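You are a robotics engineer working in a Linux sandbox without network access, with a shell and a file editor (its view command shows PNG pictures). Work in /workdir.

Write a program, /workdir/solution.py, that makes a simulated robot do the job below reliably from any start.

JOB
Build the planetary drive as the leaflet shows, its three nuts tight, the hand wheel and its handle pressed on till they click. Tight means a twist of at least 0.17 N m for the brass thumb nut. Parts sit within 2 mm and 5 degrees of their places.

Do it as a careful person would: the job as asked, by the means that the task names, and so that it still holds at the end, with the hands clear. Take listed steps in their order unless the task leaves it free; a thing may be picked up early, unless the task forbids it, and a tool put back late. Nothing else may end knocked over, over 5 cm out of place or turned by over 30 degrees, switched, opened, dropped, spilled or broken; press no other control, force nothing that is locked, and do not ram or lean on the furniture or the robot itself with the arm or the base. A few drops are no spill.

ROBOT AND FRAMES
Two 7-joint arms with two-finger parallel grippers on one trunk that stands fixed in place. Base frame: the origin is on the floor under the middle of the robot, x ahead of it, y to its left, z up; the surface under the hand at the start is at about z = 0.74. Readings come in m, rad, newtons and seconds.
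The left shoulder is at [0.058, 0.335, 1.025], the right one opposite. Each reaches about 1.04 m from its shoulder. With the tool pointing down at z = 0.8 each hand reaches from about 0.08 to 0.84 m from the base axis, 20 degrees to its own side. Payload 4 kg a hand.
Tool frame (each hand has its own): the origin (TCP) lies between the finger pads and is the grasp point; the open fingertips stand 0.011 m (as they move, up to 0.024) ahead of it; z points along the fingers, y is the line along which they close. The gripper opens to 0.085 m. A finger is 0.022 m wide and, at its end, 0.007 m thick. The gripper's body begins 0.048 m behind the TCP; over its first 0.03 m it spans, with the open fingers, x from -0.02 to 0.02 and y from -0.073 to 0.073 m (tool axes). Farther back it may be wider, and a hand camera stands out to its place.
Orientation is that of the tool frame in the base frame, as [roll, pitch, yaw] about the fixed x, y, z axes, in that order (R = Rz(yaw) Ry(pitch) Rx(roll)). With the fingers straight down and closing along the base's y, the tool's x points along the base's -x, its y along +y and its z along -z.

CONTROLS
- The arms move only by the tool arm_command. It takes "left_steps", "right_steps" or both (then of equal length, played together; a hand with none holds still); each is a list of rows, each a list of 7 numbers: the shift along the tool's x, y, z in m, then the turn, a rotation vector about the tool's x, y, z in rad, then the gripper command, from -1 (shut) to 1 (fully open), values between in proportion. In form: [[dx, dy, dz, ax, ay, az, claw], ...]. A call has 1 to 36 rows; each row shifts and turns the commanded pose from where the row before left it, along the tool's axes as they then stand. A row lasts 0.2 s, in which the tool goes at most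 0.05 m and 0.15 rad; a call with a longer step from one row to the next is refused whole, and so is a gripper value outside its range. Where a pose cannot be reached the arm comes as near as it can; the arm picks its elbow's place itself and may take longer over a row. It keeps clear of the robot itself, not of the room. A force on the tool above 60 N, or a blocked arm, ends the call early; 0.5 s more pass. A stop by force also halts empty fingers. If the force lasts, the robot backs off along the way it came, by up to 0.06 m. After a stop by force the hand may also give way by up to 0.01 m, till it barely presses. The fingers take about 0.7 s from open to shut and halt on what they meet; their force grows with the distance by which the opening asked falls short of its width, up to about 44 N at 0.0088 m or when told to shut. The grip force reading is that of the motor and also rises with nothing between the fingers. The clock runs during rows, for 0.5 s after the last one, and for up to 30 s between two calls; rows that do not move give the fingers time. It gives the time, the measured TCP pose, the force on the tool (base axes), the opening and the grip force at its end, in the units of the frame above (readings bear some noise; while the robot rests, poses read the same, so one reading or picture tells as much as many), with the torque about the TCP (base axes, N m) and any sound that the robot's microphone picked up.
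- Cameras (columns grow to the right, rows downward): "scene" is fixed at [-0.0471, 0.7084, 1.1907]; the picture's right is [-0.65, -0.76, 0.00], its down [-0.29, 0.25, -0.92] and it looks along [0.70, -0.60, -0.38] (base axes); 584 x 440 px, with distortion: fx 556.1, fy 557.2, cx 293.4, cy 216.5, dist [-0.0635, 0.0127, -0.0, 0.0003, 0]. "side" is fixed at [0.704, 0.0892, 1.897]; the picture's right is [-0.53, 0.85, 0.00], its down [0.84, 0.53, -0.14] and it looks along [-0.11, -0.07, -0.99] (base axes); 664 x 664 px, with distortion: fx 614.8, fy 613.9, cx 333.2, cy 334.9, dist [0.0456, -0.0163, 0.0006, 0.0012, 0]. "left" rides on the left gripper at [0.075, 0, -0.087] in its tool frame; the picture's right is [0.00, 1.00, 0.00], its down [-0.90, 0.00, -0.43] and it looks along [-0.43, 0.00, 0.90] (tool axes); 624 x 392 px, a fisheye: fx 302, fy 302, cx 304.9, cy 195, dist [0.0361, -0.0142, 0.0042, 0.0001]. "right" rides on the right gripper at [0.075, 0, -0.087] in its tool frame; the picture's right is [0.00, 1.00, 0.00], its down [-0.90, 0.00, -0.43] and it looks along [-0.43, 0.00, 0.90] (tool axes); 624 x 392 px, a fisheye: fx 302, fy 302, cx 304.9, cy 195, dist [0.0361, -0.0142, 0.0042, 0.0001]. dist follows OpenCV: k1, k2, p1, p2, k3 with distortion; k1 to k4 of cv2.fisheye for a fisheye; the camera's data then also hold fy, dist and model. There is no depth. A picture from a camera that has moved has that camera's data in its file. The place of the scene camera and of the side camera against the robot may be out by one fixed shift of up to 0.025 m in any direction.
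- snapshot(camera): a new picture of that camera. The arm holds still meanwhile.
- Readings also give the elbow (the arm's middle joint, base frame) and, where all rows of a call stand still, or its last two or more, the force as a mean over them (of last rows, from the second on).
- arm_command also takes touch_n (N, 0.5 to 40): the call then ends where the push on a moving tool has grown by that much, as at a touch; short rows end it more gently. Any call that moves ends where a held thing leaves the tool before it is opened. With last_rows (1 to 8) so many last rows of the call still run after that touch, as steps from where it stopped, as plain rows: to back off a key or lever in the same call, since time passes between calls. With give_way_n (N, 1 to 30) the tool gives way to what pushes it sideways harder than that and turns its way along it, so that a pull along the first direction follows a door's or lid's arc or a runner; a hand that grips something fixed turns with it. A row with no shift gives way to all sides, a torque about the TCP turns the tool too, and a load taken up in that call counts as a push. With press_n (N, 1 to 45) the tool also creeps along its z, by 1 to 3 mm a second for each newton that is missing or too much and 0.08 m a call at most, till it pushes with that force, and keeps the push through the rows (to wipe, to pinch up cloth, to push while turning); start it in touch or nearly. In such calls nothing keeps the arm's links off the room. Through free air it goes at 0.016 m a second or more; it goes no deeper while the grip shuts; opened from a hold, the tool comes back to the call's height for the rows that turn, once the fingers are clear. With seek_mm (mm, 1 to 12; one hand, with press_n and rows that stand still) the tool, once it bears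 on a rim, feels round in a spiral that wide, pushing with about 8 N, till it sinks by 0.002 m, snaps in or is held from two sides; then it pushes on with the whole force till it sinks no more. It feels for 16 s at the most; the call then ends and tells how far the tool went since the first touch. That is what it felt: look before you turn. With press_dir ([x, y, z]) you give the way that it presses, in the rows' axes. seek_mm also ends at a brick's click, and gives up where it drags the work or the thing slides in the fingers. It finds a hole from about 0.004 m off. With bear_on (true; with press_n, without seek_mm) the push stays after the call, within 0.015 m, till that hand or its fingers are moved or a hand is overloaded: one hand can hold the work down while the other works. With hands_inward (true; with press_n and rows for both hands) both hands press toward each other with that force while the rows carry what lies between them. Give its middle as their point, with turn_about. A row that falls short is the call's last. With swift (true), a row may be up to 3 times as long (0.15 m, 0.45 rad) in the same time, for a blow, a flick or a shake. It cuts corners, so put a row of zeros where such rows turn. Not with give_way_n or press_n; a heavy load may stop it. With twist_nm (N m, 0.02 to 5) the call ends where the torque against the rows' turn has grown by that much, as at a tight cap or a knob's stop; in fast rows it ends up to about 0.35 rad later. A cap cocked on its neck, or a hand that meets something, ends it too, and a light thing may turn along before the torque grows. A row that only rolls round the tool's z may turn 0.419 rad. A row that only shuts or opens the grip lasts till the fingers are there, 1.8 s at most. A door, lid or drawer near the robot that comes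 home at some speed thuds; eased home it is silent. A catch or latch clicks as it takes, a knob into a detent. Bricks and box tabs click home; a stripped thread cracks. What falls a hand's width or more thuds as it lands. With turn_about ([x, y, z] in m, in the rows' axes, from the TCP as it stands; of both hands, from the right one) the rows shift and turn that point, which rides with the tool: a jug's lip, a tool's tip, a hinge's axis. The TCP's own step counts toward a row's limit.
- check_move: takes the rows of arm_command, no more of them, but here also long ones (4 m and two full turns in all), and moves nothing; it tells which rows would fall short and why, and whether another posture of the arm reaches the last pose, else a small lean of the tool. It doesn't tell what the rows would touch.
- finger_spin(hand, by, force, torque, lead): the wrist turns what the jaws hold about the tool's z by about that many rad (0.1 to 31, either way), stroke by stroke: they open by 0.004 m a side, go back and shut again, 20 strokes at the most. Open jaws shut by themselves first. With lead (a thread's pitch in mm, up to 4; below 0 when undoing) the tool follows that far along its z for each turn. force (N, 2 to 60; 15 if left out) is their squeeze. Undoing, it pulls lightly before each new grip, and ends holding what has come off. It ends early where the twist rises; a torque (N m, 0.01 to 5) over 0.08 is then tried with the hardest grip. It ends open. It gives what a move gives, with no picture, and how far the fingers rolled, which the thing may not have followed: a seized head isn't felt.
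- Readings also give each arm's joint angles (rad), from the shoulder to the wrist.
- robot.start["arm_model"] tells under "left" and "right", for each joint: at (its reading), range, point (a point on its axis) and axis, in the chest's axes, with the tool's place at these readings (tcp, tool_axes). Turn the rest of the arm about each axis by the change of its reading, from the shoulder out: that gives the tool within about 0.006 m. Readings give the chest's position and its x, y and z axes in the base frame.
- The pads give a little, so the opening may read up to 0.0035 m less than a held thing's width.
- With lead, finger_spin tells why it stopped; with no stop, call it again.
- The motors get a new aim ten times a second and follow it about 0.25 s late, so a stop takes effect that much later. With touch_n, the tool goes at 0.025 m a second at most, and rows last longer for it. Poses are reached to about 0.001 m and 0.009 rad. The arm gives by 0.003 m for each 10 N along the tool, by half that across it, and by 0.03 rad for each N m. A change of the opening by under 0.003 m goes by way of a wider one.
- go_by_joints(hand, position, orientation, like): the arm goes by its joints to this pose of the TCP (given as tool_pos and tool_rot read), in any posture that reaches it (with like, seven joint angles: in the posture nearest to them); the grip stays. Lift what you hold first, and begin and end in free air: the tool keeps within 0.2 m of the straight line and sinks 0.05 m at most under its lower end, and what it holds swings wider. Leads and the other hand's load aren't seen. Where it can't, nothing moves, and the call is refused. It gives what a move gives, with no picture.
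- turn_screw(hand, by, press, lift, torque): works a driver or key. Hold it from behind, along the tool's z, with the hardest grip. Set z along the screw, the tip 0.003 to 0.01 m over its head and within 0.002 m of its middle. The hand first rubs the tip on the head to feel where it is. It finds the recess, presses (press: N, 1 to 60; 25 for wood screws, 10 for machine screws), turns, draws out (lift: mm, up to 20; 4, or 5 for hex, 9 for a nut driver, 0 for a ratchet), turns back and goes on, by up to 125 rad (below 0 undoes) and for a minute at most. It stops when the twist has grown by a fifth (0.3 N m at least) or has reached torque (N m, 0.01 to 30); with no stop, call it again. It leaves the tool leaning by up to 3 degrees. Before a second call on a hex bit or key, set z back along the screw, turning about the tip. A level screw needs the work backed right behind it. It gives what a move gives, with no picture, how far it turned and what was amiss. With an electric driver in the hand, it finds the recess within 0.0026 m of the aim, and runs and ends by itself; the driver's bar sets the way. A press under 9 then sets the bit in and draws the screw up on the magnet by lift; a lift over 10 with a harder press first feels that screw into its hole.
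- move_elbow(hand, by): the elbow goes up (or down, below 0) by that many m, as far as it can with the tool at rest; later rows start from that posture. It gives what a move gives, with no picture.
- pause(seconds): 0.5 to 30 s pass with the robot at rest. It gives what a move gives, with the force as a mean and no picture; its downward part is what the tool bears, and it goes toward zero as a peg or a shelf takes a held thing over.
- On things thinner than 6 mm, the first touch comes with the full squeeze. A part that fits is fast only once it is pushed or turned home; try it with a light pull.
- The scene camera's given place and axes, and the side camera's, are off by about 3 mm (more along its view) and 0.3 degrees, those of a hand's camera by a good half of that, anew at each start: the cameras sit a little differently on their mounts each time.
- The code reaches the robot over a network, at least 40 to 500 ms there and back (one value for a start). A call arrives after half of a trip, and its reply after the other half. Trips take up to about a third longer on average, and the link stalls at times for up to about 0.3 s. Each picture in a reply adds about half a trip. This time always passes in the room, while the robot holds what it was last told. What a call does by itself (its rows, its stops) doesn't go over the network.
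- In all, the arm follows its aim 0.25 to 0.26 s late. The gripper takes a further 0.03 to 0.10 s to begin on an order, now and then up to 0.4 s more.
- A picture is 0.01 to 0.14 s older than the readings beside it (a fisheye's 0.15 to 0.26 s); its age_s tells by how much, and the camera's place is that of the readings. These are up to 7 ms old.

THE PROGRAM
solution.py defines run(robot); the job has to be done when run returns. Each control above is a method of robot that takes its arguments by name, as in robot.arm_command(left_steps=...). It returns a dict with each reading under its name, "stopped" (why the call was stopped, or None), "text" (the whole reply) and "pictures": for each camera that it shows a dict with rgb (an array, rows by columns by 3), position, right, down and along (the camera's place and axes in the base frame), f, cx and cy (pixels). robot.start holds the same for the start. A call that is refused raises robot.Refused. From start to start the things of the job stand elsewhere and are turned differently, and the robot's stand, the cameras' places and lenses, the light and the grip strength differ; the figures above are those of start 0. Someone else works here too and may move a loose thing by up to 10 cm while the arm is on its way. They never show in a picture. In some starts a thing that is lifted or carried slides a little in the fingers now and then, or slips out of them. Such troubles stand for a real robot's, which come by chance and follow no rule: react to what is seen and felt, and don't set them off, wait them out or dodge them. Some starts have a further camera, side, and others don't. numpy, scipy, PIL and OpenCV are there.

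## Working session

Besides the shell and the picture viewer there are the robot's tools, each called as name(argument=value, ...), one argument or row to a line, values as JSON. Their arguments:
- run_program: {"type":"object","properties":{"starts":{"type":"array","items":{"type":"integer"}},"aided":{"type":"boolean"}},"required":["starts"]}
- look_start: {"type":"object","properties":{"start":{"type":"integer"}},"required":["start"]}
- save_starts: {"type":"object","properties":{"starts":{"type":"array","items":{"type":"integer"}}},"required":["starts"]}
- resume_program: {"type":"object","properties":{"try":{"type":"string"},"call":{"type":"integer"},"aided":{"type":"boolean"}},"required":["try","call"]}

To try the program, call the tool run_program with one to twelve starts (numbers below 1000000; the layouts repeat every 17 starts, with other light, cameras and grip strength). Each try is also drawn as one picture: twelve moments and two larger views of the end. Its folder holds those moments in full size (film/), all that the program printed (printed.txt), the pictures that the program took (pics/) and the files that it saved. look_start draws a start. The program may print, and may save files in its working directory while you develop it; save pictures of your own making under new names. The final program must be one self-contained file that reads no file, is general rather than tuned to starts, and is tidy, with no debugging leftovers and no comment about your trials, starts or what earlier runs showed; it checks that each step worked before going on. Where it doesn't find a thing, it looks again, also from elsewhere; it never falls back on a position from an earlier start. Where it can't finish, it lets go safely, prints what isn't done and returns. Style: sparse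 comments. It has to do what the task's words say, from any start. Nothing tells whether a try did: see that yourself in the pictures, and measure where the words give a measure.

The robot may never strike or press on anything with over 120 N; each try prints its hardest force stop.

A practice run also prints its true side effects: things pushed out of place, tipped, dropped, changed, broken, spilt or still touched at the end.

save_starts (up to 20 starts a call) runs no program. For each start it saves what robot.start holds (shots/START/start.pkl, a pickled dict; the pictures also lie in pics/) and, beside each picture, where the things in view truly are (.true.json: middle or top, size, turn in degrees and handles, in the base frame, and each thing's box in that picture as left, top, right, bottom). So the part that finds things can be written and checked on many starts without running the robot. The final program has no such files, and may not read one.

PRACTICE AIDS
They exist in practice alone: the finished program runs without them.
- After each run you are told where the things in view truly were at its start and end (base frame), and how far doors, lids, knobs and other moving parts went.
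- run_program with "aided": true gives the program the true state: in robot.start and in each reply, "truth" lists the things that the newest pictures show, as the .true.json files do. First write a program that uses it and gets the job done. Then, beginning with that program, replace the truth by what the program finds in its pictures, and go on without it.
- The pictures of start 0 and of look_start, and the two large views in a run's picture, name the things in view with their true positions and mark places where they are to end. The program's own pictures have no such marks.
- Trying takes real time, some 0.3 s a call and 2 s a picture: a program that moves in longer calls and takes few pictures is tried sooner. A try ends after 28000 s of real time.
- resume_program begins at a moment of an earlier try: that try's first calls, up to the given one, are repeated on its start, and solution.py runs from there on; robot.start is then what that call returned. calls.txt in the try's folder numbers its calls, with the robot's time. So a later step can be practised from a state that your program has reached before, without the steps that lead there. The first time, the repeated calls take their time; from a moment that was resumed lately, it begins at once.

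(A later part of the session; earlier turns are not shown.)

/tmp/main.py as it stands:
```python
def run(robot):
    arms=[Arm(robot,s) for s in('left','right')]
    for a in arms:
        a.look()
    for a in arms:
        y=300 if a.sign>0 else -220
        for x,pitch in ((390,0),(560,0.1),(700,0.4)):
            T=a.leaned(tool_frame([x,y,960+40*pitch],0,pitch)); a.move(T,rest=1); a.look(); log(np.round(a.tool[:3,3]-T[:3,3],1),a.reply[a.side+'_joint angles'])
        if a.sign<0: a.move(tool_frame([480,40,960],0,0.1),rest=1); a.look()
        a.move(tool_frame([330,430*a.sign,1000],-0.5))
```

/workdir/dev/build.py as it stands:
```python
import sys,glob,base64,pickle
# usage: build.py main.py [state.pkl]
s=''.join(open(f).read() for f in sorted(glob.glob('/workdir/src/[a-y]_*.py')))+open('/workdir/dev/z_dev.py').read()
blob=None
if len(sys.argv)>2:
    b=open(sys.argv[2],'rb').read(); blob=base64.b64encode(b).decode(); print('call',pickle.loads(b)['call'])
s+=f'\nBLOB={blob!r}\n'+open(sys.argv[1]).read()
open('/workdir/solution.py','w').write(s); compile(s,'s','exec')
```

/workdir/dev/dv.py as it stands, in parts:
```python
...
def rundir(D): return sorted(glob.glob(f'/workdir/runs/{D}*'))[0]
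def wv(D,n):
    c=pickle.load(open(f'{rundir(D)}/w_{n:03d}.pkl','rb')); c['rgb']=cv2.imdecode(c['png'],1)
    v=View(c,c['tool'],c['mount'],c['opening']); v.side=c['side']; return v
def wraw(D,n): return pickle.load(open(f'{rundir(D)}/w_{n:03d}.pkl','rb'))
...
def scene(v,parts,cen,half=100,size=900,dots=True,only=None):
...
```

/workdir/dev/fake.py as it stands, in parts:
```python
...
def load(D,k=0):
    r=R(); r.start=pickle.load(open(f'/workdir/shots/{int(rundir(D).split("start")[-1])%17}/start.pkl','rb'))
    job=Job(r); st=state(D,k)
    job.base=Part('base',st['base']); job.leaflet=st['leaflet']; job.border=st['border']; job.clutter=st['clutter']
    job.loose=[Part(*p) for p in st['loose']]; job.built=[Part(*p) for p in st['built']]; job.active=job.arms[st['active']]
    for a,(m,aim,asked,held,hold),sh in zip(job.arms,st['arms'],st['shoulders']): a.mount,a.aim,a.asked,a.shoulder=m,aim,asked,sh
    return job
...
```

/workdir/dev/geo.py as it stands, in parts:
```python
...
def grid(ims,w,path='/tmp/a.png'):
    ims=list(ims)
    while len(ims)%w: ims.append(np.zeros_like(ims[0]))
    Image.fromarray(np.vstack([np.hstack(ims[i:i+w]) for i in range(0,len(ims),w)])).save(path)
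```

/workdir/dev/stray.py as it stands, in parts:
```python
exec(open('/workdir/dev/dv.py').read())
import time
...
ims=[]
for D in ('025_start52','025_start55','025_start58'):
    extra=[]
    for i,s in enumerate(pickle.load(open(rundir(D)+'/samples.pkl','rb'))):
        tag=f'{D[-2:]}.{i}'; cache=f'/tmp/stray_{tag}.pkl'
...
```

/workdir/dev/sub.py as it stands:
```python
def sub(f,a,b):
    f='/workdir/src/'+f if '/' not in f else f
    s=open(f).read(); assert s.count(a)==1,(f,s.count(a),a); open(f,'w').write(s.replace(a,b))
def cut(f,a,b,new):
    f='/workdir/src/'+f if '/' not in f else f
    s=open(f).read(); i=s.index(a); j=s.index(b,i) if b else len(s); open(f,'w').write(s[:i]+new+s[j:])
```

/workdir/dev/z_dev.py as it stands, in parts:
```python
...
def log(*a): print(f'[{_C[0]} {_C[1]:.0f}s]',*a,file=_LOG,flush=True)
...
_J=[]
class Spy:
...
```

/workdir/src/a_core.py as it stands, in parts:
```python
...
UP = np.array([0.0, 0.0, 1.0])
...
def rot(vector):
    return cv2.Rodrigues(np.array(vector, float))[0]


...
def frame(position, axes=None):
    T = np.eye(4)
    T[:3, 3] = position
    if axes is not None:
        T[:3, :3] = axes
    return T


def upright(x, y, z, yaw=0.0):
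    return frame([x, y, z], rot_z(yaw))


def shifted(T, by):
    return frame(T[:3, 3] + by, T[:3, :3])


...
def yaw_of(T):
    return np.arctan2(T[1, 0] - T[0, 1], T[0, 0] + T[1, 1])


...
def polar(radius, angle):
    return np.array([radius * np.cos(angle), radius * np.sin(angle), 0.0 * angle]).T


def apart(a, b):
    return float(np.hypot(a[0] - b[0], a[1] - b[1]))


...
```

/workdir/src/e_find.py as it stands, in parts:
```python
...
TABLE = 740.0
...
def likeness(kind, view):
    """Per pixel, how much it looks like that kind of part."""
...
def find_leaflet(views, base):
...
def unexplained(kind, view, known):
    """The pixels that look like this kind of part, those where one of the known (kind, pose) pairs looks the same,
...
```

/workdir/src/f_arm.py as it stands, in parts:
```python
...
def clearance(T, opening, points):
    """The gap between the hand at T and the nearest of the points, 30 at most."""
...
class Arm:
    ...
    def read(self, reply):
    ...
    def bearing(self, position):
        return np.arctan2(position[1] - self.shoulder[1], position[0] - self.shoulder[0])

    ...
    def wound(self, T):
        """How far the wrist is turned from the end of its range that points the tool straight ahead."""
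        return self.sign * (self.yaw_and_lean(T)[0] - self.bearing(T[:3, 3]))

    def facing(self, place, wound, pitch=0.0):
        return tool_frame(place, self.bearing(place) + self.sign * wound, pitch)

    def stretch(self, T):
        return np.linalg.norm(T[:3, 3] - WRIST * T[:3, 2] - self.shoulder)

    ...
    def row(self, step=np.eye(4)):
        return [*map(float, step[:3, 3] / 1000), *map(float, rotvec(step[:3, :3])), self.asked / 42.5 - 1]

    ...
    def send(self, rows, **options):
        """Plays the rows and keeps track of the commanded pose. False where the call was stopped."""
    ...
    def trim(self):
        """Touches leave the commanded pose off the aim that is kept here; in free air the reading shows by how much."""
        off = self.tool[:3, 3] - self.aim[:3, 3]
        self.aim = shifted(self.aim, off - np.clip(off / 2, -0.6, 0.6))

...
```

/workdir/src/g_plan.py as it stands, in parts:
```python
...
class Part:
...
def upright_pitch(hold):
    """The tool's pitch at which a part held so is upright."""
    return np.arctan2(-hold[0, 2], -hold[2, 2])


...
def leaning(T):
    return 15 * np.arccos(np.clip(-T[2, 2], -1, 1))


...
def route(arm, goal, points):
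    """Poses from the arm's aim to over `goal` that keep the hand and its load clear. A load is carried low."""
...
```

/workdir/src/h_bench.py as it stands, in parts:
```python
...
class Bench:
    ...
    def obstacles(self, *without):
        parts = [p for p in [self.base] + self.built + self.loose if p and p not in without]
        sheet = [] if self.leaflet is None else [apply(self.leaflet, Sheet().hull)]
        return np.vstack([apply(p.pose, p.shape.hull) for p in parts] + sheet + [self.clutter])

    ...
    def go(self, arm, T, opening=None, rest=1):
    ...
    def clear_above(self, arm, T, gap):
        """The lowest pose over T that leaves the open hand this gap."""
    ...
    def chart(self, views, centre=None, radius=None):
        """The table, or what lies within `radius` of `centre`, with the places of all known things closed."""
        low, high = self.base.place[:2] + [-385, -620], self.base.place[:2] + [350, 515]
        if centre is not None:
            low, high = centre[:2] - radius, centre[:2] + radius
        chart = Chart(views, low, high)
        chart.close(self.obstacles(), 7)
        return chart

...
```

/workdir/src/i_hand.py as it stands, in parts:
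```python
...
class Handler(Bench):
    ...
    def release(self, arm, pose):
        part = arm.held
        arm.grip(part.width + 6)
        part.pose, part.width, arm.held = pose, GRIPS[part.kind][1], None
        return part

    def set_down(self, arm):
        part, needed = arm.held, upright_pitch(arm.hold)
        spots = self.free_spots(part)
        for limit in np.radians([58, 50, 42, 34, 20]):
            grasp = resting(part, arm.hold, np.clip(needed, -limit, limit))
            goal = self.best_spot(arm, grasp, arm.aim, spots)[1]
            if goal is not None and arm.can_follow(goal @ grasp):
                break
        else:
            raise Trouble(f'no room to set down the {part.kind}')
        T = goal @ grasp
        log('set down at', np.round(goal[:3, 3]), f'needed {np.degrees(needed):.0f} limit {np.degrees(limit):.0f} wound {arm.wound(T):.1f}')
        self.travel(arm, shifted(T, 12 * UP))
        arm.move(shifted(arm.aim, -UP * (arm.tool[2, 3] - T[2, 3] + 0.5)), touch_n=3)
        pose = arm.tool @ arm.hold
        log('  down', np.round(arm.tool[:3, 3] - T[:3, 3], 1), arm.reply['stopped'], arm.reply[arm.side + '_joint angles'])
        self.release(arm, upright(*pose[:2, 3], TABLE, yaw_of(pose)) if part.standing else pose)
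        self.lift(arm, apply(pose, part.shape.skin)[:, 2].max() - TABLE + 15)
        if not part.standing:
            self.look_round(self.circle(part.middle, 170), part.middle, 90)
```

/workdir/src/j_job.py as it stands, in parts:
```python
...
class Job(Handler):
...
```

```bash
cd /workdir; grep -v "(look\|stray " runs/026_start66/log.txt | head -22 | cut -c1-200; grep "(look" runs/026_start66/log.txt | tail -5; echo; grep -v "(look\|stray " runs/026_start64/log.txt | sed -n '4,22p' | cut -c1-200; grep -h "  seen" runs/026_*/log.txt | awk '{s=$(NF-2)*$NF; if (s<0.42) print}' | cut -c1-100; grep -n "DROPPED wheel" -A14 runs/026_start61/log.txt | cut -c1-120
```

```text
[3 5s] base 0.41(612,-11) 0.05(493,441) 0.07(505,410) 0.04(483,441) 0.06(476,292) 0.11(739,457) 0.13(818,321)
[32 57s] base [614.95  -9.83 739.95] -0.0005228436073991866 0.5843960526944421
[32 57s] [-1.44  1.43  0.46] [-0.4 -5.5  2.5]
[32 57s] [ 1.39 -0.84 -0.87] [-3.9 -5.2 -0.7]
[32 57s] ring 0.61(570,175) 0.64(722,190)
[32 57s] bridge 0.64(742,366)
[32 57s] sun carrier 0.42(665,-118) 0.00(749,-389) 0.00(751,54) 0.00(922,-460) 0.00(866,-450) 0.00(843,-449) 0.00(723,-460)
[32 57s] planet 0.53(528,-280) 0.64(754,-49) 0.60(523,-148) 0.58(430,-49) 0.57(454,147) 0.00(958,-202)
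[32 57s] sun 0.52(704,-227)
[32 57s] handle 0.62(816,-233)
[32 57s] nut 0.66(739,46) 0.71(750,-373) 0.39(629,-183) 0.00(940,-455) 0.00(956,-455) 0.00(360,-457) 0.00(378,-471) 0.00(460,-470) -0.00(835,-470)
[32 57s] wheel 0.67(486,-442)
[32 57s] pulley carrier 0.57(561,329)
[32 57s] bearing 0.48(692,-404) 0.51(360,-59) 0.12(232,262) 0.13(228,-286) 0.12(228,-274) 0.06(246,130) 0.12(233,175) 0.00(785,213)
[46 100s] planet 0.10(967,-207)
[57 127s] Traceback (most recent call last):
  File "solution.py", line 1886, in run
    job.survey(); dump(job,'00')
    ~~~~~~~~~~^^
  File "solution.py", line 1251, in survey
    self.comb(70)
    ~~~~~~~~~^^^^
[46 100s]    (look 23 left) [-0.1  0.6 -0.2  1.6  0.3  0.6  2.8]
[49 109s]    (look 24 right) [ 0.   1.3 -1.   0.3  1.   1.2  2.9]
[51 113s]    (look 25 right) [ 0.   1.3 -0.9  0.3  0.9  1.2  1.4]
[53 117s]    (look 26 right) [ 0.   1.3 -0.8  0.3  0.8  1.2 -0.1]
[55 121s]    (look 27 right) [ 0.1  1.3 -0.7  0.3  0.7  1.2 -1.6]

[32 49s] [ 0.75 -0.24  0.28] [-0.9  0.9 -2.4]
[32 49s] ring 0.68(715,192) 0.60(544,237)
[32 49s] bridge 0.53(866,393)
[32 49s] sun carrier 0.66(725,-209)
[32 49s] planet 0.63(720,-461) 0.72(710,-105) 0.66(611,-246) 0.60(578,-454) 0.64(679,80) 0.64(496,-24)
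[32 49s] sun 0.63(720,-293)
[32 49s] handle 0.70(567,-317)
[32 49s] nut 0.72(776,11) 0.73(722,-42) 0.03(590,-181) 0.00(693,-472) 0.00(556,-472) -0.01(931,-472) 0.00(822,-471) -0.01(898,-472) -0.00(785,-469)
[32 49s] wheel 0.56(356,-84)
[32 49s] pulley carrier 0.60(533,384)
[32 49s] bearing 0.84(628,-134) 0.64(496,-151)
[46 88s] nut 0.66(591,-181)
[55 106s]   seen planet [-0.   0.1  0. ] score 0.67 colour 1.00
[55 106s]   seen bearing [0.1 0.1 0. ] score 0.71 colour 1.00
[63 120s]   traced nut score 0.69 at [ 590.7 -181.1  740.3] tilt 1
[63 120s]   seen nut [-0.  0.  0.] score 0.68 colour 1.00
[63 120s] STATE 00 call 63
[63 120s] ===== TEST bearing
[63 120s] skip
[253 542s]   seen pulley carrier [0.1 7.1 0. ] score 0.21 colour 1.00
[221 372s]   seen nut [ 0.1 -0.3  0. ] score 0.71 colour 0.02
[258 434s]   seen nut [-0.  -0.3  0. ] score 0.70 colour 0.00
[225 466s]   seen nut [-0.3  0.3  0. ] score 0.70 colour 0.00
272:[244 525s] DROPPED wheel [602. 269. 839.] tilt 92.18953254321069
273-[247 529s]    (look 74 left) [-0.3  0.8 -0.7  1.3  0.5  1.2 -1.8]
274-[249 533s]    (look 75 left) [-0.4  0.9 -1.1  1.3  0.8  1.4 -0.5]
275-[251 538s]    (look 76 left) [-0.4  1.1 -1.3  1.3  1.   1.5  0.9]
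276-[253 542s]    (look 77 left) [-0.5  1.2 -1.5  1.3  1.2  1.6  2.3]
277-[253 542s]   seen ring [-0.4 -0.4  0. ] score 0.64 colour 1.00
278-[253 542s]   seen ring [ 0.  -0.1  0. ] score 0.61 colour 1.00
279-[253 542s]   seen pulley carrier [0.1 7.1 0. ] score 0.21 colour 1.00
280-[253 542s]     stray wheel misfit 1.16 tilt 164 at [565. 210. 756.] low -9.0 score 0.18
281-[253 542s]     stray wheel misfit 1.16 tilt 24 at [565. 208. 756.] low -0.8 score 0.17
282-[253 542s]     stray wheel misfit 1.12 tilt 2 at [567. 210. 749.] low 2.0 score 0.20
283-[253 542s]     stray wheel misfit 1.11 tilt 6 at [566. 205. 756.] low 6.9 score 0.21
284-[253 542s]     stray wheel misfit 1.16 tilt 3 at [566. 210. 743.] low -4.0 score 0.21
285-[253 542s]     stray wheel misfit 1.11 tilt 175 at [567. 204. 755.] low -6.9 score 0.19
286-[253 542s]     stray wheel misfit 1.06 tilt 176 at [570. 209. 762.] low 2.4 score 0.18
```

```bash
cd /workdir; grep -n "(look" runs/026_start64/log.txt | awk -F'[][ ]+' '$2>=213 && $2<=221' | cut -c1-60; cat > /tmp/a.py <<'EOF'
exec(open('/workdir/dev/dv.py').read())
ims=[]
def crop(D,n,c,half=30,size=230):
    v=wv(D,n); im=scene(v,[],c,half,size,dots=False); cv2.putText(im,f'{D[-2:]} {n}',(3,14),0,0.5,(255,0,0),1); return im
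import re
L=open(rundir('026_start64')+'/log.txt').read()
ns=[int(m[2]) for m in re.finditer(r'\[(\d+) \d+s\]\s+\(look (\d+)',L) if 213<=int(m[1])<=221]
ims+=[crop('026_start64',n,[414,2,752]) for n in ns[-4:]]
ims+=[crop('026_start64',n,[590,-181,752]) for n in (11,12)]
ims+=[crop('026_start66',n,[968,-207,750],40) for n in (12,13,24,25,26,27)]
ims+=[crop('026_start61',n,[570,200,755],90) for n in (74,75,76,77)]
grid(ims,6)
EOF
python /tmp/a.py
```

```text
221:[215 362s]    (look 64 right) [ 0.9  0.6 -0.   1.4  0.  
222:[217 366s]    (look 65 right) [ 0.7  0.7 -0.4  1.4  0.3 
223:[219 369s]    (look 66 right) [ 0.5  0.8 -0.8  1.4  0.5 
224:[221 372s]    (look 67 right) [ 0.3  0.9 -1.1  1.4  0.8 
```

View /tmp/a.png

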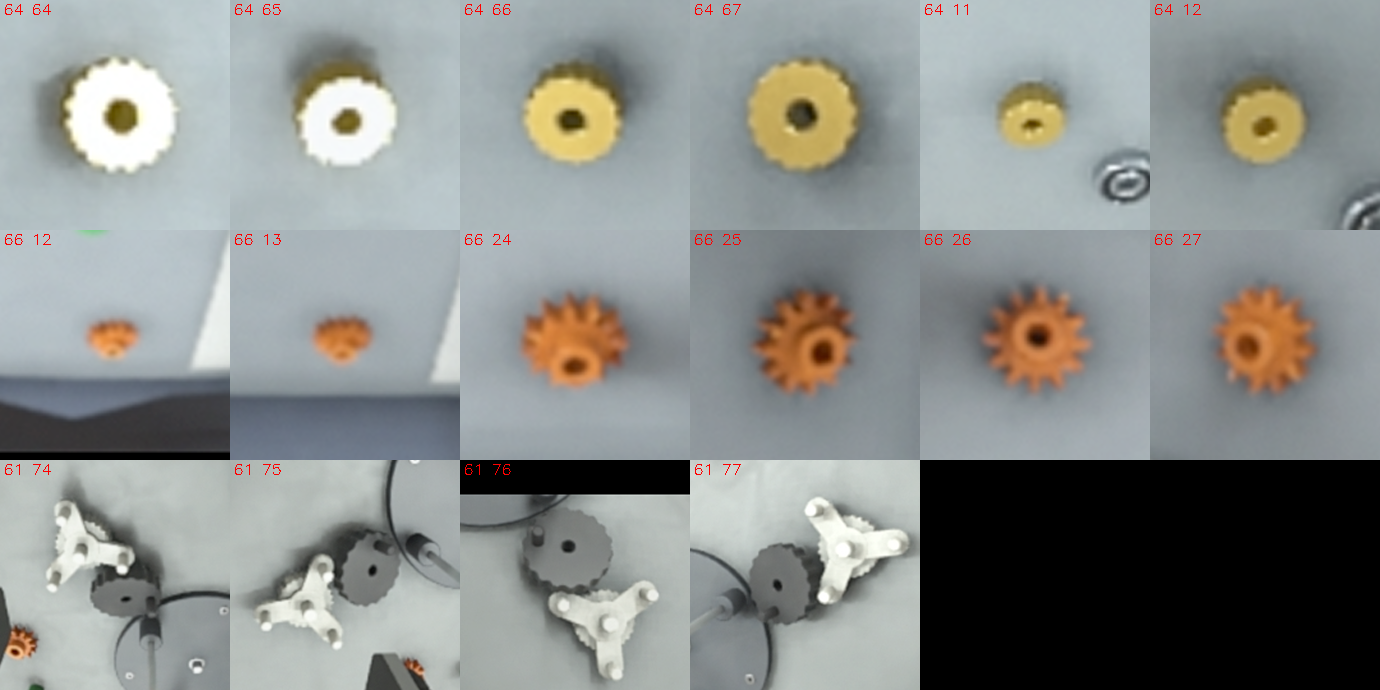

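```bash
cd /workdir; tail -4 runs/026_start66/calls.txt; cat > /tmp/t3.py <<'EOF'
import sys; sys.argv=['x']; __name__='x'
exec(open('/workdir/dev/fake.py').read())
job=load('021_start35'); c=wraw('026_start66',27); arm=job.arms[1]; arm.aim=arm.tool=c['tool']; arm.opening=arm.asked=85
job.loose=[Part(*p) for p in c['parts'] if p[0]!='base']
print(np.round(arm.aim,2),arm.stretch(arm.aim),arm.wound(arm.aim))
place=np.array([970,-207,747.]); height=7+65+17
over = np.array([*place[:2], TABLE + height]); over -= polar(np.clip(apart(over, arm.shoulder) - 690, 0, 0.4 * height), arm.bearing(over))
T=job.clear_above(arm,arm.facing(over,4.6),25); print(np.round(T,2),arm.stretch(T),arm.wound(T))
path=route(arm,T,job.obstacles())
for P in path: print(np.round(P[:3,3]),round(arm.stretch(P)),round(arm.wound(P),2),round(np.degrees(leaning(P)/15)))
rows=arm.rows(path,240); A=arm.aim
for r in rows: A=A@frame(1000*np.array(r[:3]),rot(r[3:6])); print(np.round(A[:3,3]),round(arm.stretch(A)))
EOF
python /tmp/t3.py; python - <<'EOF'
import glob,json,numpy as np
for s in range(17):
    P={}
    for f in glob.glob(f'/workdir/shots/{s}/pics/*.true.json'):
        d=json.load(open(f)); d=d if isinstance(d,list) else d.get('things',d.get('truth'))
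        for t in d: P[tuple(t['centre'])]=t['name']
    A=np.array(list(P)); print(s,len(A),A.min(0)[:2],A.max(0)[:2],end=' | ')
EOF
```

```text
54 121.1 s arm_command
55 121.3 s snapshot
56 125.0 s arm_command
57 126.6 s arm_command
[[   0.24   -0.87    0.43  896.5 ]
 [  -0.97   -0.24    0.06 -217.4 ]
 [   0.05   -0.44   -0.9   909.3 ]
 [   0.      0.      0.      1.  ]] 728.2035108817786 4.596224587871922
[[   0.23   -0.76    0.61  934.75]
 [  -0.97   -0.22    0.09 -211.97]
 [   0.07   -0.61   -0.79 1009.  ]
 [   0.      0.      0.      1.  ]] 729.9579019839796 4.6
[ 896. -217.  998.] 730 4.6 30
[ 900. -217.  998.] 730 4.6 31
[ 903. -216.  998.] 730 4.6 32
[ 907. -216.  998.] 730 4.6 32
[ 910. -215.  998.] 730 4.6 33
[ 914. -215.  998.] 730 4.6 34
[ 917. -214.  998.] 730 4.6 34
[ 921. -214.  998.] 730 4.6 35
[ 924. -213.  999.] 729 4.6 36
[ 928. -213.  999.] 729 4.6 36
[ 931. -212. 1000.] 729 4.6 37
[ 935. -212. 1009.] 730 4.6 38
[ 897. -217.  954.] 728
[ 917. -214.  998.] 730
[ 935. -212. 1009.] 730
0 16 [ 0.497 -0.407] [0.93  0.461] | 1 16 [ 0.309 -0.393] [0.917 0.395] | 2 16 [ 0.496 -0.266] [0.929 0.461] | 3 16 [ 0.375 -0.374] [0.892 0.441] | 4 16 [ 0.362 -0.357] [0.759 0.461] | 5 16 [ 0.407 -0.397] [0.792 0.361] | 6 16 [ 0.38  -0.339] [0.944 0.504] | 7 16 [ 0.482 -0.344] [0.931 0.471] | 8 16 [ 0.425 -0.332] [0.915 0.52 ] | 9 16 [ 0.419 -0.382] [0.769 0.493] | 10 16 [ 0.458 -0.343] [0.971 0.466] | 11 16 [ 0.397 -0.372] [0.787 0.489] | 12 16 [ 0.387 -0.361] [0.794 0.431] | 13 16 [ 0.495 -0.461] [0.851 0.398] | 14 16 [ 0.399 -0.445] [0.957 0.412] | 15 16 [ 0.359 -0.405] [0.97  0.374] | 16 16 [ 0.398 -0.32 ] [0.869 0.502] | 
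```

```bash
cd /workdir; ls runs/026_start66/film | tail -5; python - <<'EOF'
from PIL import Image
im=Image.open('/workdir/runs/026_start66/film.png'); print(im.size); w,h=im.size
im.crop((0,int(h*0.55),w,h)).resize((w*2//3,int(h*0.45)*2//3)).save('/tmp/a.png')
EOF
```

```text
07_87s.png
08_101s.png
09_109s.png
10_125s.png
11_127s.png
(1280, 1000)
```

View /tmp/a.png

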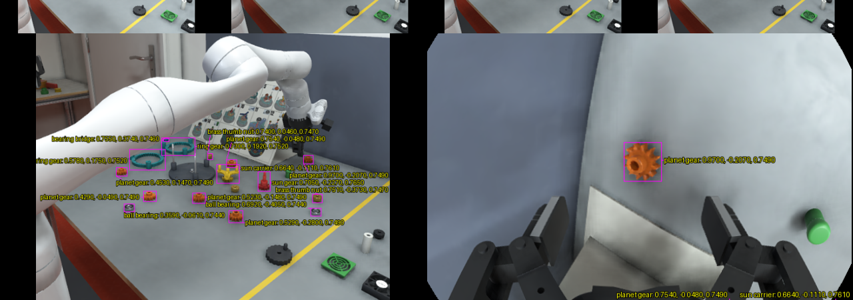

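```bash
cd /workdir; python - <<'EOF'
from PIL import Image
a=Image.open('/workdir/runs/026_start66/film/11_127s.png'); b=Image.open('/workdir/runs/026_start66/film/10_125s.png'); print(a.size)
w,h=a.size; im=Image.new('RGB',(2*w,h)); im.paste(b,(0,0)); im.paste(a,(w,0)); im.save('/tmp/a.png')
EOF
cat > /tmp/t4.py <<'EOF'
import sys; sys.argv=['x']; __name__='x'
exec(open('/workdir/dev/fake.py').read())
job=load('021_start35'); c=wraw('026_start66',27); arm=job.arms[1]; arm.aim=arm.tool=c['tool']; arm.opening=arm.asked=85
job.loose=[Part(*p) for p in c['parts'] if p[0]!='base']
job.leaflet=find_leaflet([wv('026_start66',n) for n in range(1,18)],job.base.pose); print(np.round(job.leaflet,2))
place=np.array([970,-207,747.]); height=7+65+17
over = np.array([*place[:2], TABLE + height]); over -= polar(np.clip(apart(over, arm.shoulder) - 690, 0, 0.4 * height), arm.bearing(over))
T=job.clear_above(arm,arm.facing(over,4.6),25); print(np.round(T,2),arm.stretch(T),arm.wound(T),clearance(T,85,job.obstacles()))
path=route(arm,T,job.obstacles())
for P in path[::3]+path[-1:]: print(np.round(P[:3,3]),round(arm.stretch(P)),round(arm.wound(P),2),round(np.degrees(leaning(P)/15)))
rows=arm.rows(path,240)+arm.rows([T],240,path[-1]); A=arm.aim
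for r in rows: A=A@frame(1000*np.array(r[:3]),rot(r[3:6])); print(np.round(A[:3,3]),round(arm.stretch(A)))
EOF
python /tmp/t4.py
```

```text
(640, 400)
[[  0.51  -0.01  -0.86 827.46]
 [  0.01   1.    -0.01  60.24]
 [  0.86   0.     0.51 745.34]
 [  0.     0.     0.     1.  ]]
[[   0.23   -0.83    0.51  934.75]
 [  -0.97   -0.23    0.07 -211.97]
 [   0.06   -0.51   -0.86  829.  ]
 [   0.      0.      0.      1.  ]] 729.5247712826956 4.6 26.822334578667668
[ 896. -217.  909.] 728 4.6 26
[ 909. -216.  883.] 727 4.6 28
[ 922. -214.  874.] 729 4.6 29
[ 935. -212.  874.] 729 4.6 32
[ 935. -212.  874.] 729 4.6 32
[ 926. -213.  874.] 730
[ 935. -212.  874.] 729
[ 935. -212.  829.] 730
```

View /tmp/a.png

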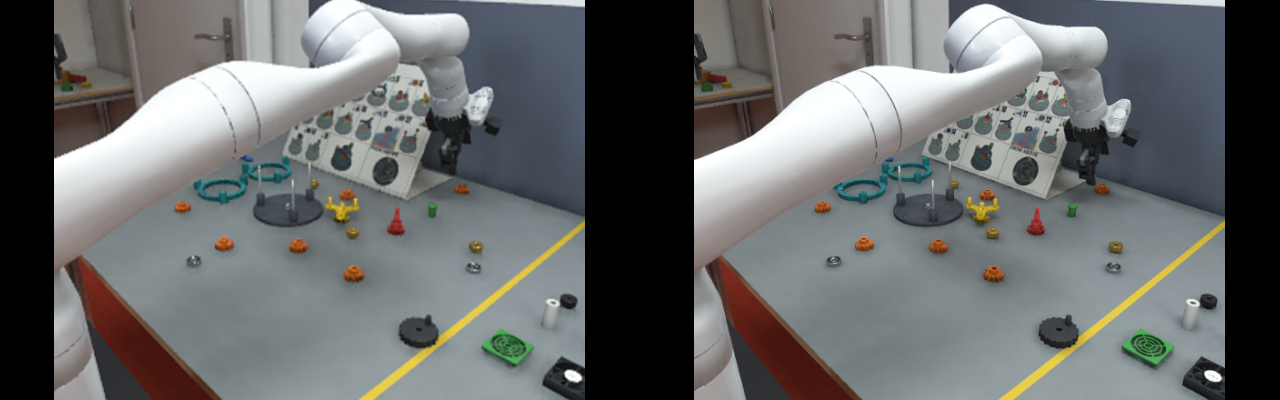

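```bash
cd /workdir; cat > dev/main5.py <<'EOF'
def run(robot):
    global VERBOSE
    VERBOSE=True
    robot=Spy(robot); job=Job(robot); _J.append(job); arm=job.active=job.arms[1]
    job.base=Part('base',upright(615,-10,740)); job.leaflet=frame([827.46,60.24,745.34],rot([0,-1.036,0]))
    try:
        for w in (4.6,3.1,1.6,0.1):
            T=job.clear_above(arm,arm.facing(np.array([934.75,-212,829.]),w),25)
            try: job.go(arm,T,85)
            except Trouble as t: log(t)
            log(np.round(arm.tool[:3,3]),np.round(T[:3,3]),arm.stretch(arm.tool),arm.reply['right_joint angles'],[l for l in arm.reply['text'].split('\n') if not l.startswith(('left_','right_','chest'))])
            arm.send([arm.row()]*3)
    except Exception: log(_tb.format_exc())
EOF
python dev/build.py dev/main5.py
```

```text
(no output)
```

resume_program(
  try="026_start66",
  call=55,
)

```text
start 66: the program ran to its end; ended at 141 s after 9 calls; force stops 0; side effects: none; picture: runs/027_start66/film.png
truly, at the start (base frame, m): ball bearing middle [0.359, -0.061, 0.744], turned -145.0 degrees; ball bearing middle [0.692, -0.405, 0.744], turned 11.0 degrees; pulley carrier middle [0.567, 0.334, 0.758], turned 125.0 degrees; sun carrier middle [0.664, -0.111, 0.761], turned -170.0 degrees; ring gear middle [0.578, 0.175, 0.752], turned -90.0 degrees; planet gear middle [0.453, 0.147, 0.749], turned -164.0 degrees; planet gear middle [0.529, -0.28, 0.749], turned 70.0 degrees; planet gear middle [0.429, -0.049, 0.749], turned 176.0 degrees; ring gear middle [0.73, 0.192, 0.752], turned -80.0 degrees; planet gear middle [0.97, -0.207, 0.749], turned -113.0 degrees; planet gear middle [0.523, -0.148, 0.749], turned -105.0 degrees; planet gear middle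 [0.754, -0.048, 0.749], turned -69.0 degrees; sun gear middle [0.705, -0.227, 0.765], turned -77.0 degrees; bearing bridge middle [0.755, 0.374, 0.746], turned -61.0 degrees; brass thumb nut middle [0.74, 0.046, 0.747], turned -36.0 degrees; brass thumb nut middle [0.751, -0.373, 0.747], turned 144.0 degrees
truly, at the end (base frame, m): ball bearing middle [0.359, -0.061, 0.744], turned -145.0 degrees; ball bearing middle [0.692, -0.405, 0.744], turned 11.0 degrees; pulley carrier middle [0.567, 0.334, 0.758], turned 125.0 degrees; sun carrier middle [0.664, -0.111, 0.761], turned -170.0 degrees; ring gear middle [0.578, 0.175, 0.752], turned -90.0 degrees; planet gear middle [0.453, 0.147, 0.749], turned -164.0 degrees; planet gear middle [0.529, -0.28, 0.749], turned 70.0 degrees; planet gear middle [0.429, -0.049, 0.749], turned 176.0 degrees; ring gear middle [0.73, 0.192, 0.752], turned -80.0 degrees; planet gear middle [0.97, -0.207, 0.749], turned -113.0 degrees; planet gear middle [0.523, -0.148, 0.749], turned -105.0 degrees; planet gear middle [0.754, -0.048, 0.749], turned -69.0 degrees; sun gear middle [0.705, -0.227, 0.765], turned -77.0 degrees; bearing bridge middle [0.755, 0.374, 0.746], turned -61.0 degrees; brass thumb nut middle [0.74, 0.046, 0.747], turned -36.0 degrees; brass thumb nut middle [0.751, -0.373, 0.747], turned 144.0 degrees
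```

```bash
cd /workdir; cut -c1-260 runs/027*/log.txt
```

```text
[1 123s]       . r 5  [ 2.1 -0.5 12.1] [  1. -18.   2.] F [0.3 0.  4.7] w 85.2
[2 125s]       . r 4  [ -2.    0.7 -11.4] [ 0. -1.  4.] F [ 0.6 -1.   0.3] w 85.2
[2 125s] the right hand fell short
[2 125s] [ 933. -211.  818.] [ 935. -212.  829.] 725.6589263911692 [0.04, 1.382, -0.67, 0.358, 0.735, 0.937, -1.604] ['time: 124.7', "right joints allow a turn about the tool's z of: [1.396, -4.712]"]
[3 126s]       . r 3  [-0.8  0.9 -1.1] [-1. -2.  5.] F [0.2 0.5 1.2] w 85.2
[4 130s]       . r 16  [-0.7 -0.1 -0.2] [0. 0. 1.] F [ 0.8 -0.2 -0.1] w 85.2
[4 130s] [ 934. -212.  989.] [ 935. -212.  989.] 728.3302601099792 [0.038, 1.196, -0.791, 0.309, 0.813, 1.075, -0.091] ['time: 130.0', "right joints allow a turn about the tool's z of: [2.967, -3.142]"]
[5 131s]       . r 3  [-0.3 -0.  -0.4] [0. 0. 1.] F [ 1.4 -1.1  0.8] w 85.2
[6 135s]       . r 14  [-0.3 -0.5 -0.6] [-3. -1.  4.] F [0.1 0.1 0.1] w 85.2
[6 135s] [ 934. -212.  838.] [ 935. -212.  839.] 729.2904374765178 [0.038, 1.395, -0.88, 0.3, 0.941, 1.012, 1.395] ['time: 134.8', "right joints allow a turn about the tool's z of: [4.538, -1.571]"]
[7 136s]       . r 3  [-0.1  0.1  0.1] [-3. -3.  5.] F [-0.3 -0.4 -0.2] w 85.2
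[8 140s]       . r 13  [0.7 1.6 0.6] [1. 0. 4.] F [-0.1 -0.6  0.2] w 85.2
[8 140s] [ 935. -210. 1000.] [ 935. -212.  999.] 730.6400213072377 [0.037, 1.218, -1.023, 0.271, 1.044, 1.121, 2.901] ['time: 139.6', "right joints allow a turn about the tool's z of: [5.934, -0.175]"]
[9 141s]       . r 3  [0.3 0.6 0.3] [3. 0. 3.] F [ 0.  -0.5 -0.6] w 85.2
```

```bash
cd /workdir; cat > /tmp/e6.py <<'EOF'
exec(open('/workdir/dev/sub.py').read())
sub('f_arm.py',"        off = self.tool[:3, 3] - self.aim[:3, 3]\n","""        if np.linalg.norm((self.tool - self.aim)[:3, 3]) > 3:
            self.send([self.row()] * 3)
        off = self.tool[:3, 3] - self.aim[:3, 3]
""")
sub('i_hand.py',"""        self.release(arm, upright(*pose[:2, 3], TABLE, yaw_of(pose)) if part.standing else pose)
""","""        self.release(arm, upright(*pose[:2, 3], TABLE, yaw_of(pose)) if standing else shifted(pose, UP))
""")
sub('i_hand.py',"part, needed = arm.held, upright_pitch(arm.hold)","part, needed, standing = arm.held, upright_pitch(arm.hold), arm.held.standing")
sub('i_hand.py',"        if not part.standing:\n            self.look_round","        if not standing:\n            self.look_round")
sub('h_bench.py',"[-385, -620], self.base.place[:2] + [350, 515]","[-385, -620], self.base.place[:2] + [400, 550]")
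EOF
python /tmp/e6.py; grep -n "(look" runs/026_start61/log.txt | awk -F'[][ ]+' '$2>=266 && $2<=275' | cut -c1-40;  grep -n "stray wheel" runs/026_start61/log.txt | sed -n '9,30p' | cut -c1-110; cat > /tmp/a.py <<'EOF'
exec(open('/workdir/dev/dv.py').read())
ims=[]
def crop(D,n,c,kind,half=70,size=220,extra=[]):
    v=wv(D,n); known=[k for k in wraw(D,n)['parts'] if k[0]!=kind]
    m,d,_=unexplained(kind,v,known); a=scene(v,[],c,half,size,dots=False)
    v.rgb=np.dstack([m*255,d*255,likeness(kind,v)*120]).astype(np.uint8); b=scene(v,[],c,half,size,dots=False)
    cv2.putText(a,f'{D[-2:]} {n}',(3,14),0,0.5,(255,0,0),1); return [a,b]
for n in (84,85,86): ims+=crop('026_start61',n,[575,185,750],'wheel')
for n in (74,75,76): ims+=crop('026_start61',n,[553,230,755],'pulley carrier')
for D in ('025_start52','025_start55','025_start58'):
    for s in pickle.load(open(rundir(D)+'/samples.pkl','rb')):
        if s['kind']=='wheel':
            for n in s['views'][:3]: ims+=crop(D,n,s['centre'],'wheel',90)
grid(ims,6)
EOF
python /tmp/a.py
```

```text
336:[266 581s]    (look 83 right) [-0.2 
338:[269 591s]    (look 84 left) [-0.3  
339:[271 595s]    (look 85 left) [-0.3  
340:[273 599s]    (look 86 left) [-0.2  
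341:[275 604s]    (look 87 left) [-0.1  
288:[253 542s]     stray wheel misfit 1.74 tilt 146 at [699. 399. 761.] low -4.2 score 0.15
289:[253 542s]     stray wheel misfit 2.09 tilt 29 at [684. 417. 757.] low -0.6 score 0.16
290:[253 542s]     stray wheel misfit 2.07 tilt 149 at [680. 419. 764.] low -4.5 score 0.13
291:[253 542s]     stray wheel misfit 2.12 tilt 8 at [701. 404. 767.] low 17.5 score 0.17
292:[253 542s]     stray wheel misfit 1.90 tilt 8 at [703. 407. 746.] low -3.6 score 0.11
293:[253 542s]     stray wheel misfit 2.18 tilt 175 at [705. 400. 767.] low 8.0 score 0.10
294:[253 542s]     stray wheel misfit 2.00 tilt 163 at [706. 403. 761.] low -3.8 score 0.16
295:[253 542s]     stray wheel misfit 1.46 tilt 90 at [695. 305. 764.] low -2.3 score 0.16
296:[253 542s]     stray wheel misfit 1.42 tilt 123 at [701. 309. 763.] low -2.2 score 0.13
297:[253 542s]     stray wheel misfit 1.48 tilt 83 at [703. 309. 766.] low -1.1 score 0.15
298:[253 542s]     stray wheel misfit 1.56 tilt 77 at [702. 310. 765.] low -2.2 score 0.13
299:[253 542s]     stray wheel misfit 1.65 tilt 2 at [699. 306. 764.] low 16.8 score 0.13
300:[253 542s]     stray wheel misfit 1.68 tilt 5 at [692. 308. 745.] low -3.4 score 0.12
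301:[253 542s]     stray wheel misfit 1.76 tilt 172 at [699. 306. 769.] low 6.0 score 0.13
302:[253 542s]     stray wheel misfit 1.63 tilt 171 at [698. 306. 759.] low 1.1 score 0.13
343:[275 604s]     stray wheel misfit 1.18 tilt 19 at [582. 197. 783.] low 28.9 score 0.14
344:[275 604s]     stray wheel misfit 1.22 tilt 14 at [584. 197. 778.] low 26.2 score 0.15
345:[275 604s]     stray wheel misfit 1.20 tilt 175 at [585. 196. 776.] low 17.0 score 0.13
346:[275 604s]     stray wheel misfit 1.21 tilt 5 at [585. 197. 783.] low 34.8 score 0.15
347:[275 604s]     stray wheel misfit 1.26 tilt 8 at [582. 198. 742.] low -7.4 score 0.18
348:[275 604s]     stray wheel misfit 1.21 tilt 175 at [585. 196. 781.] low 19.3 score 0.13
349:[275 604s]     stray wheel misfit 1.29 tilt 164 at [589. 199. 762.] low 5.3 score 0.15
```

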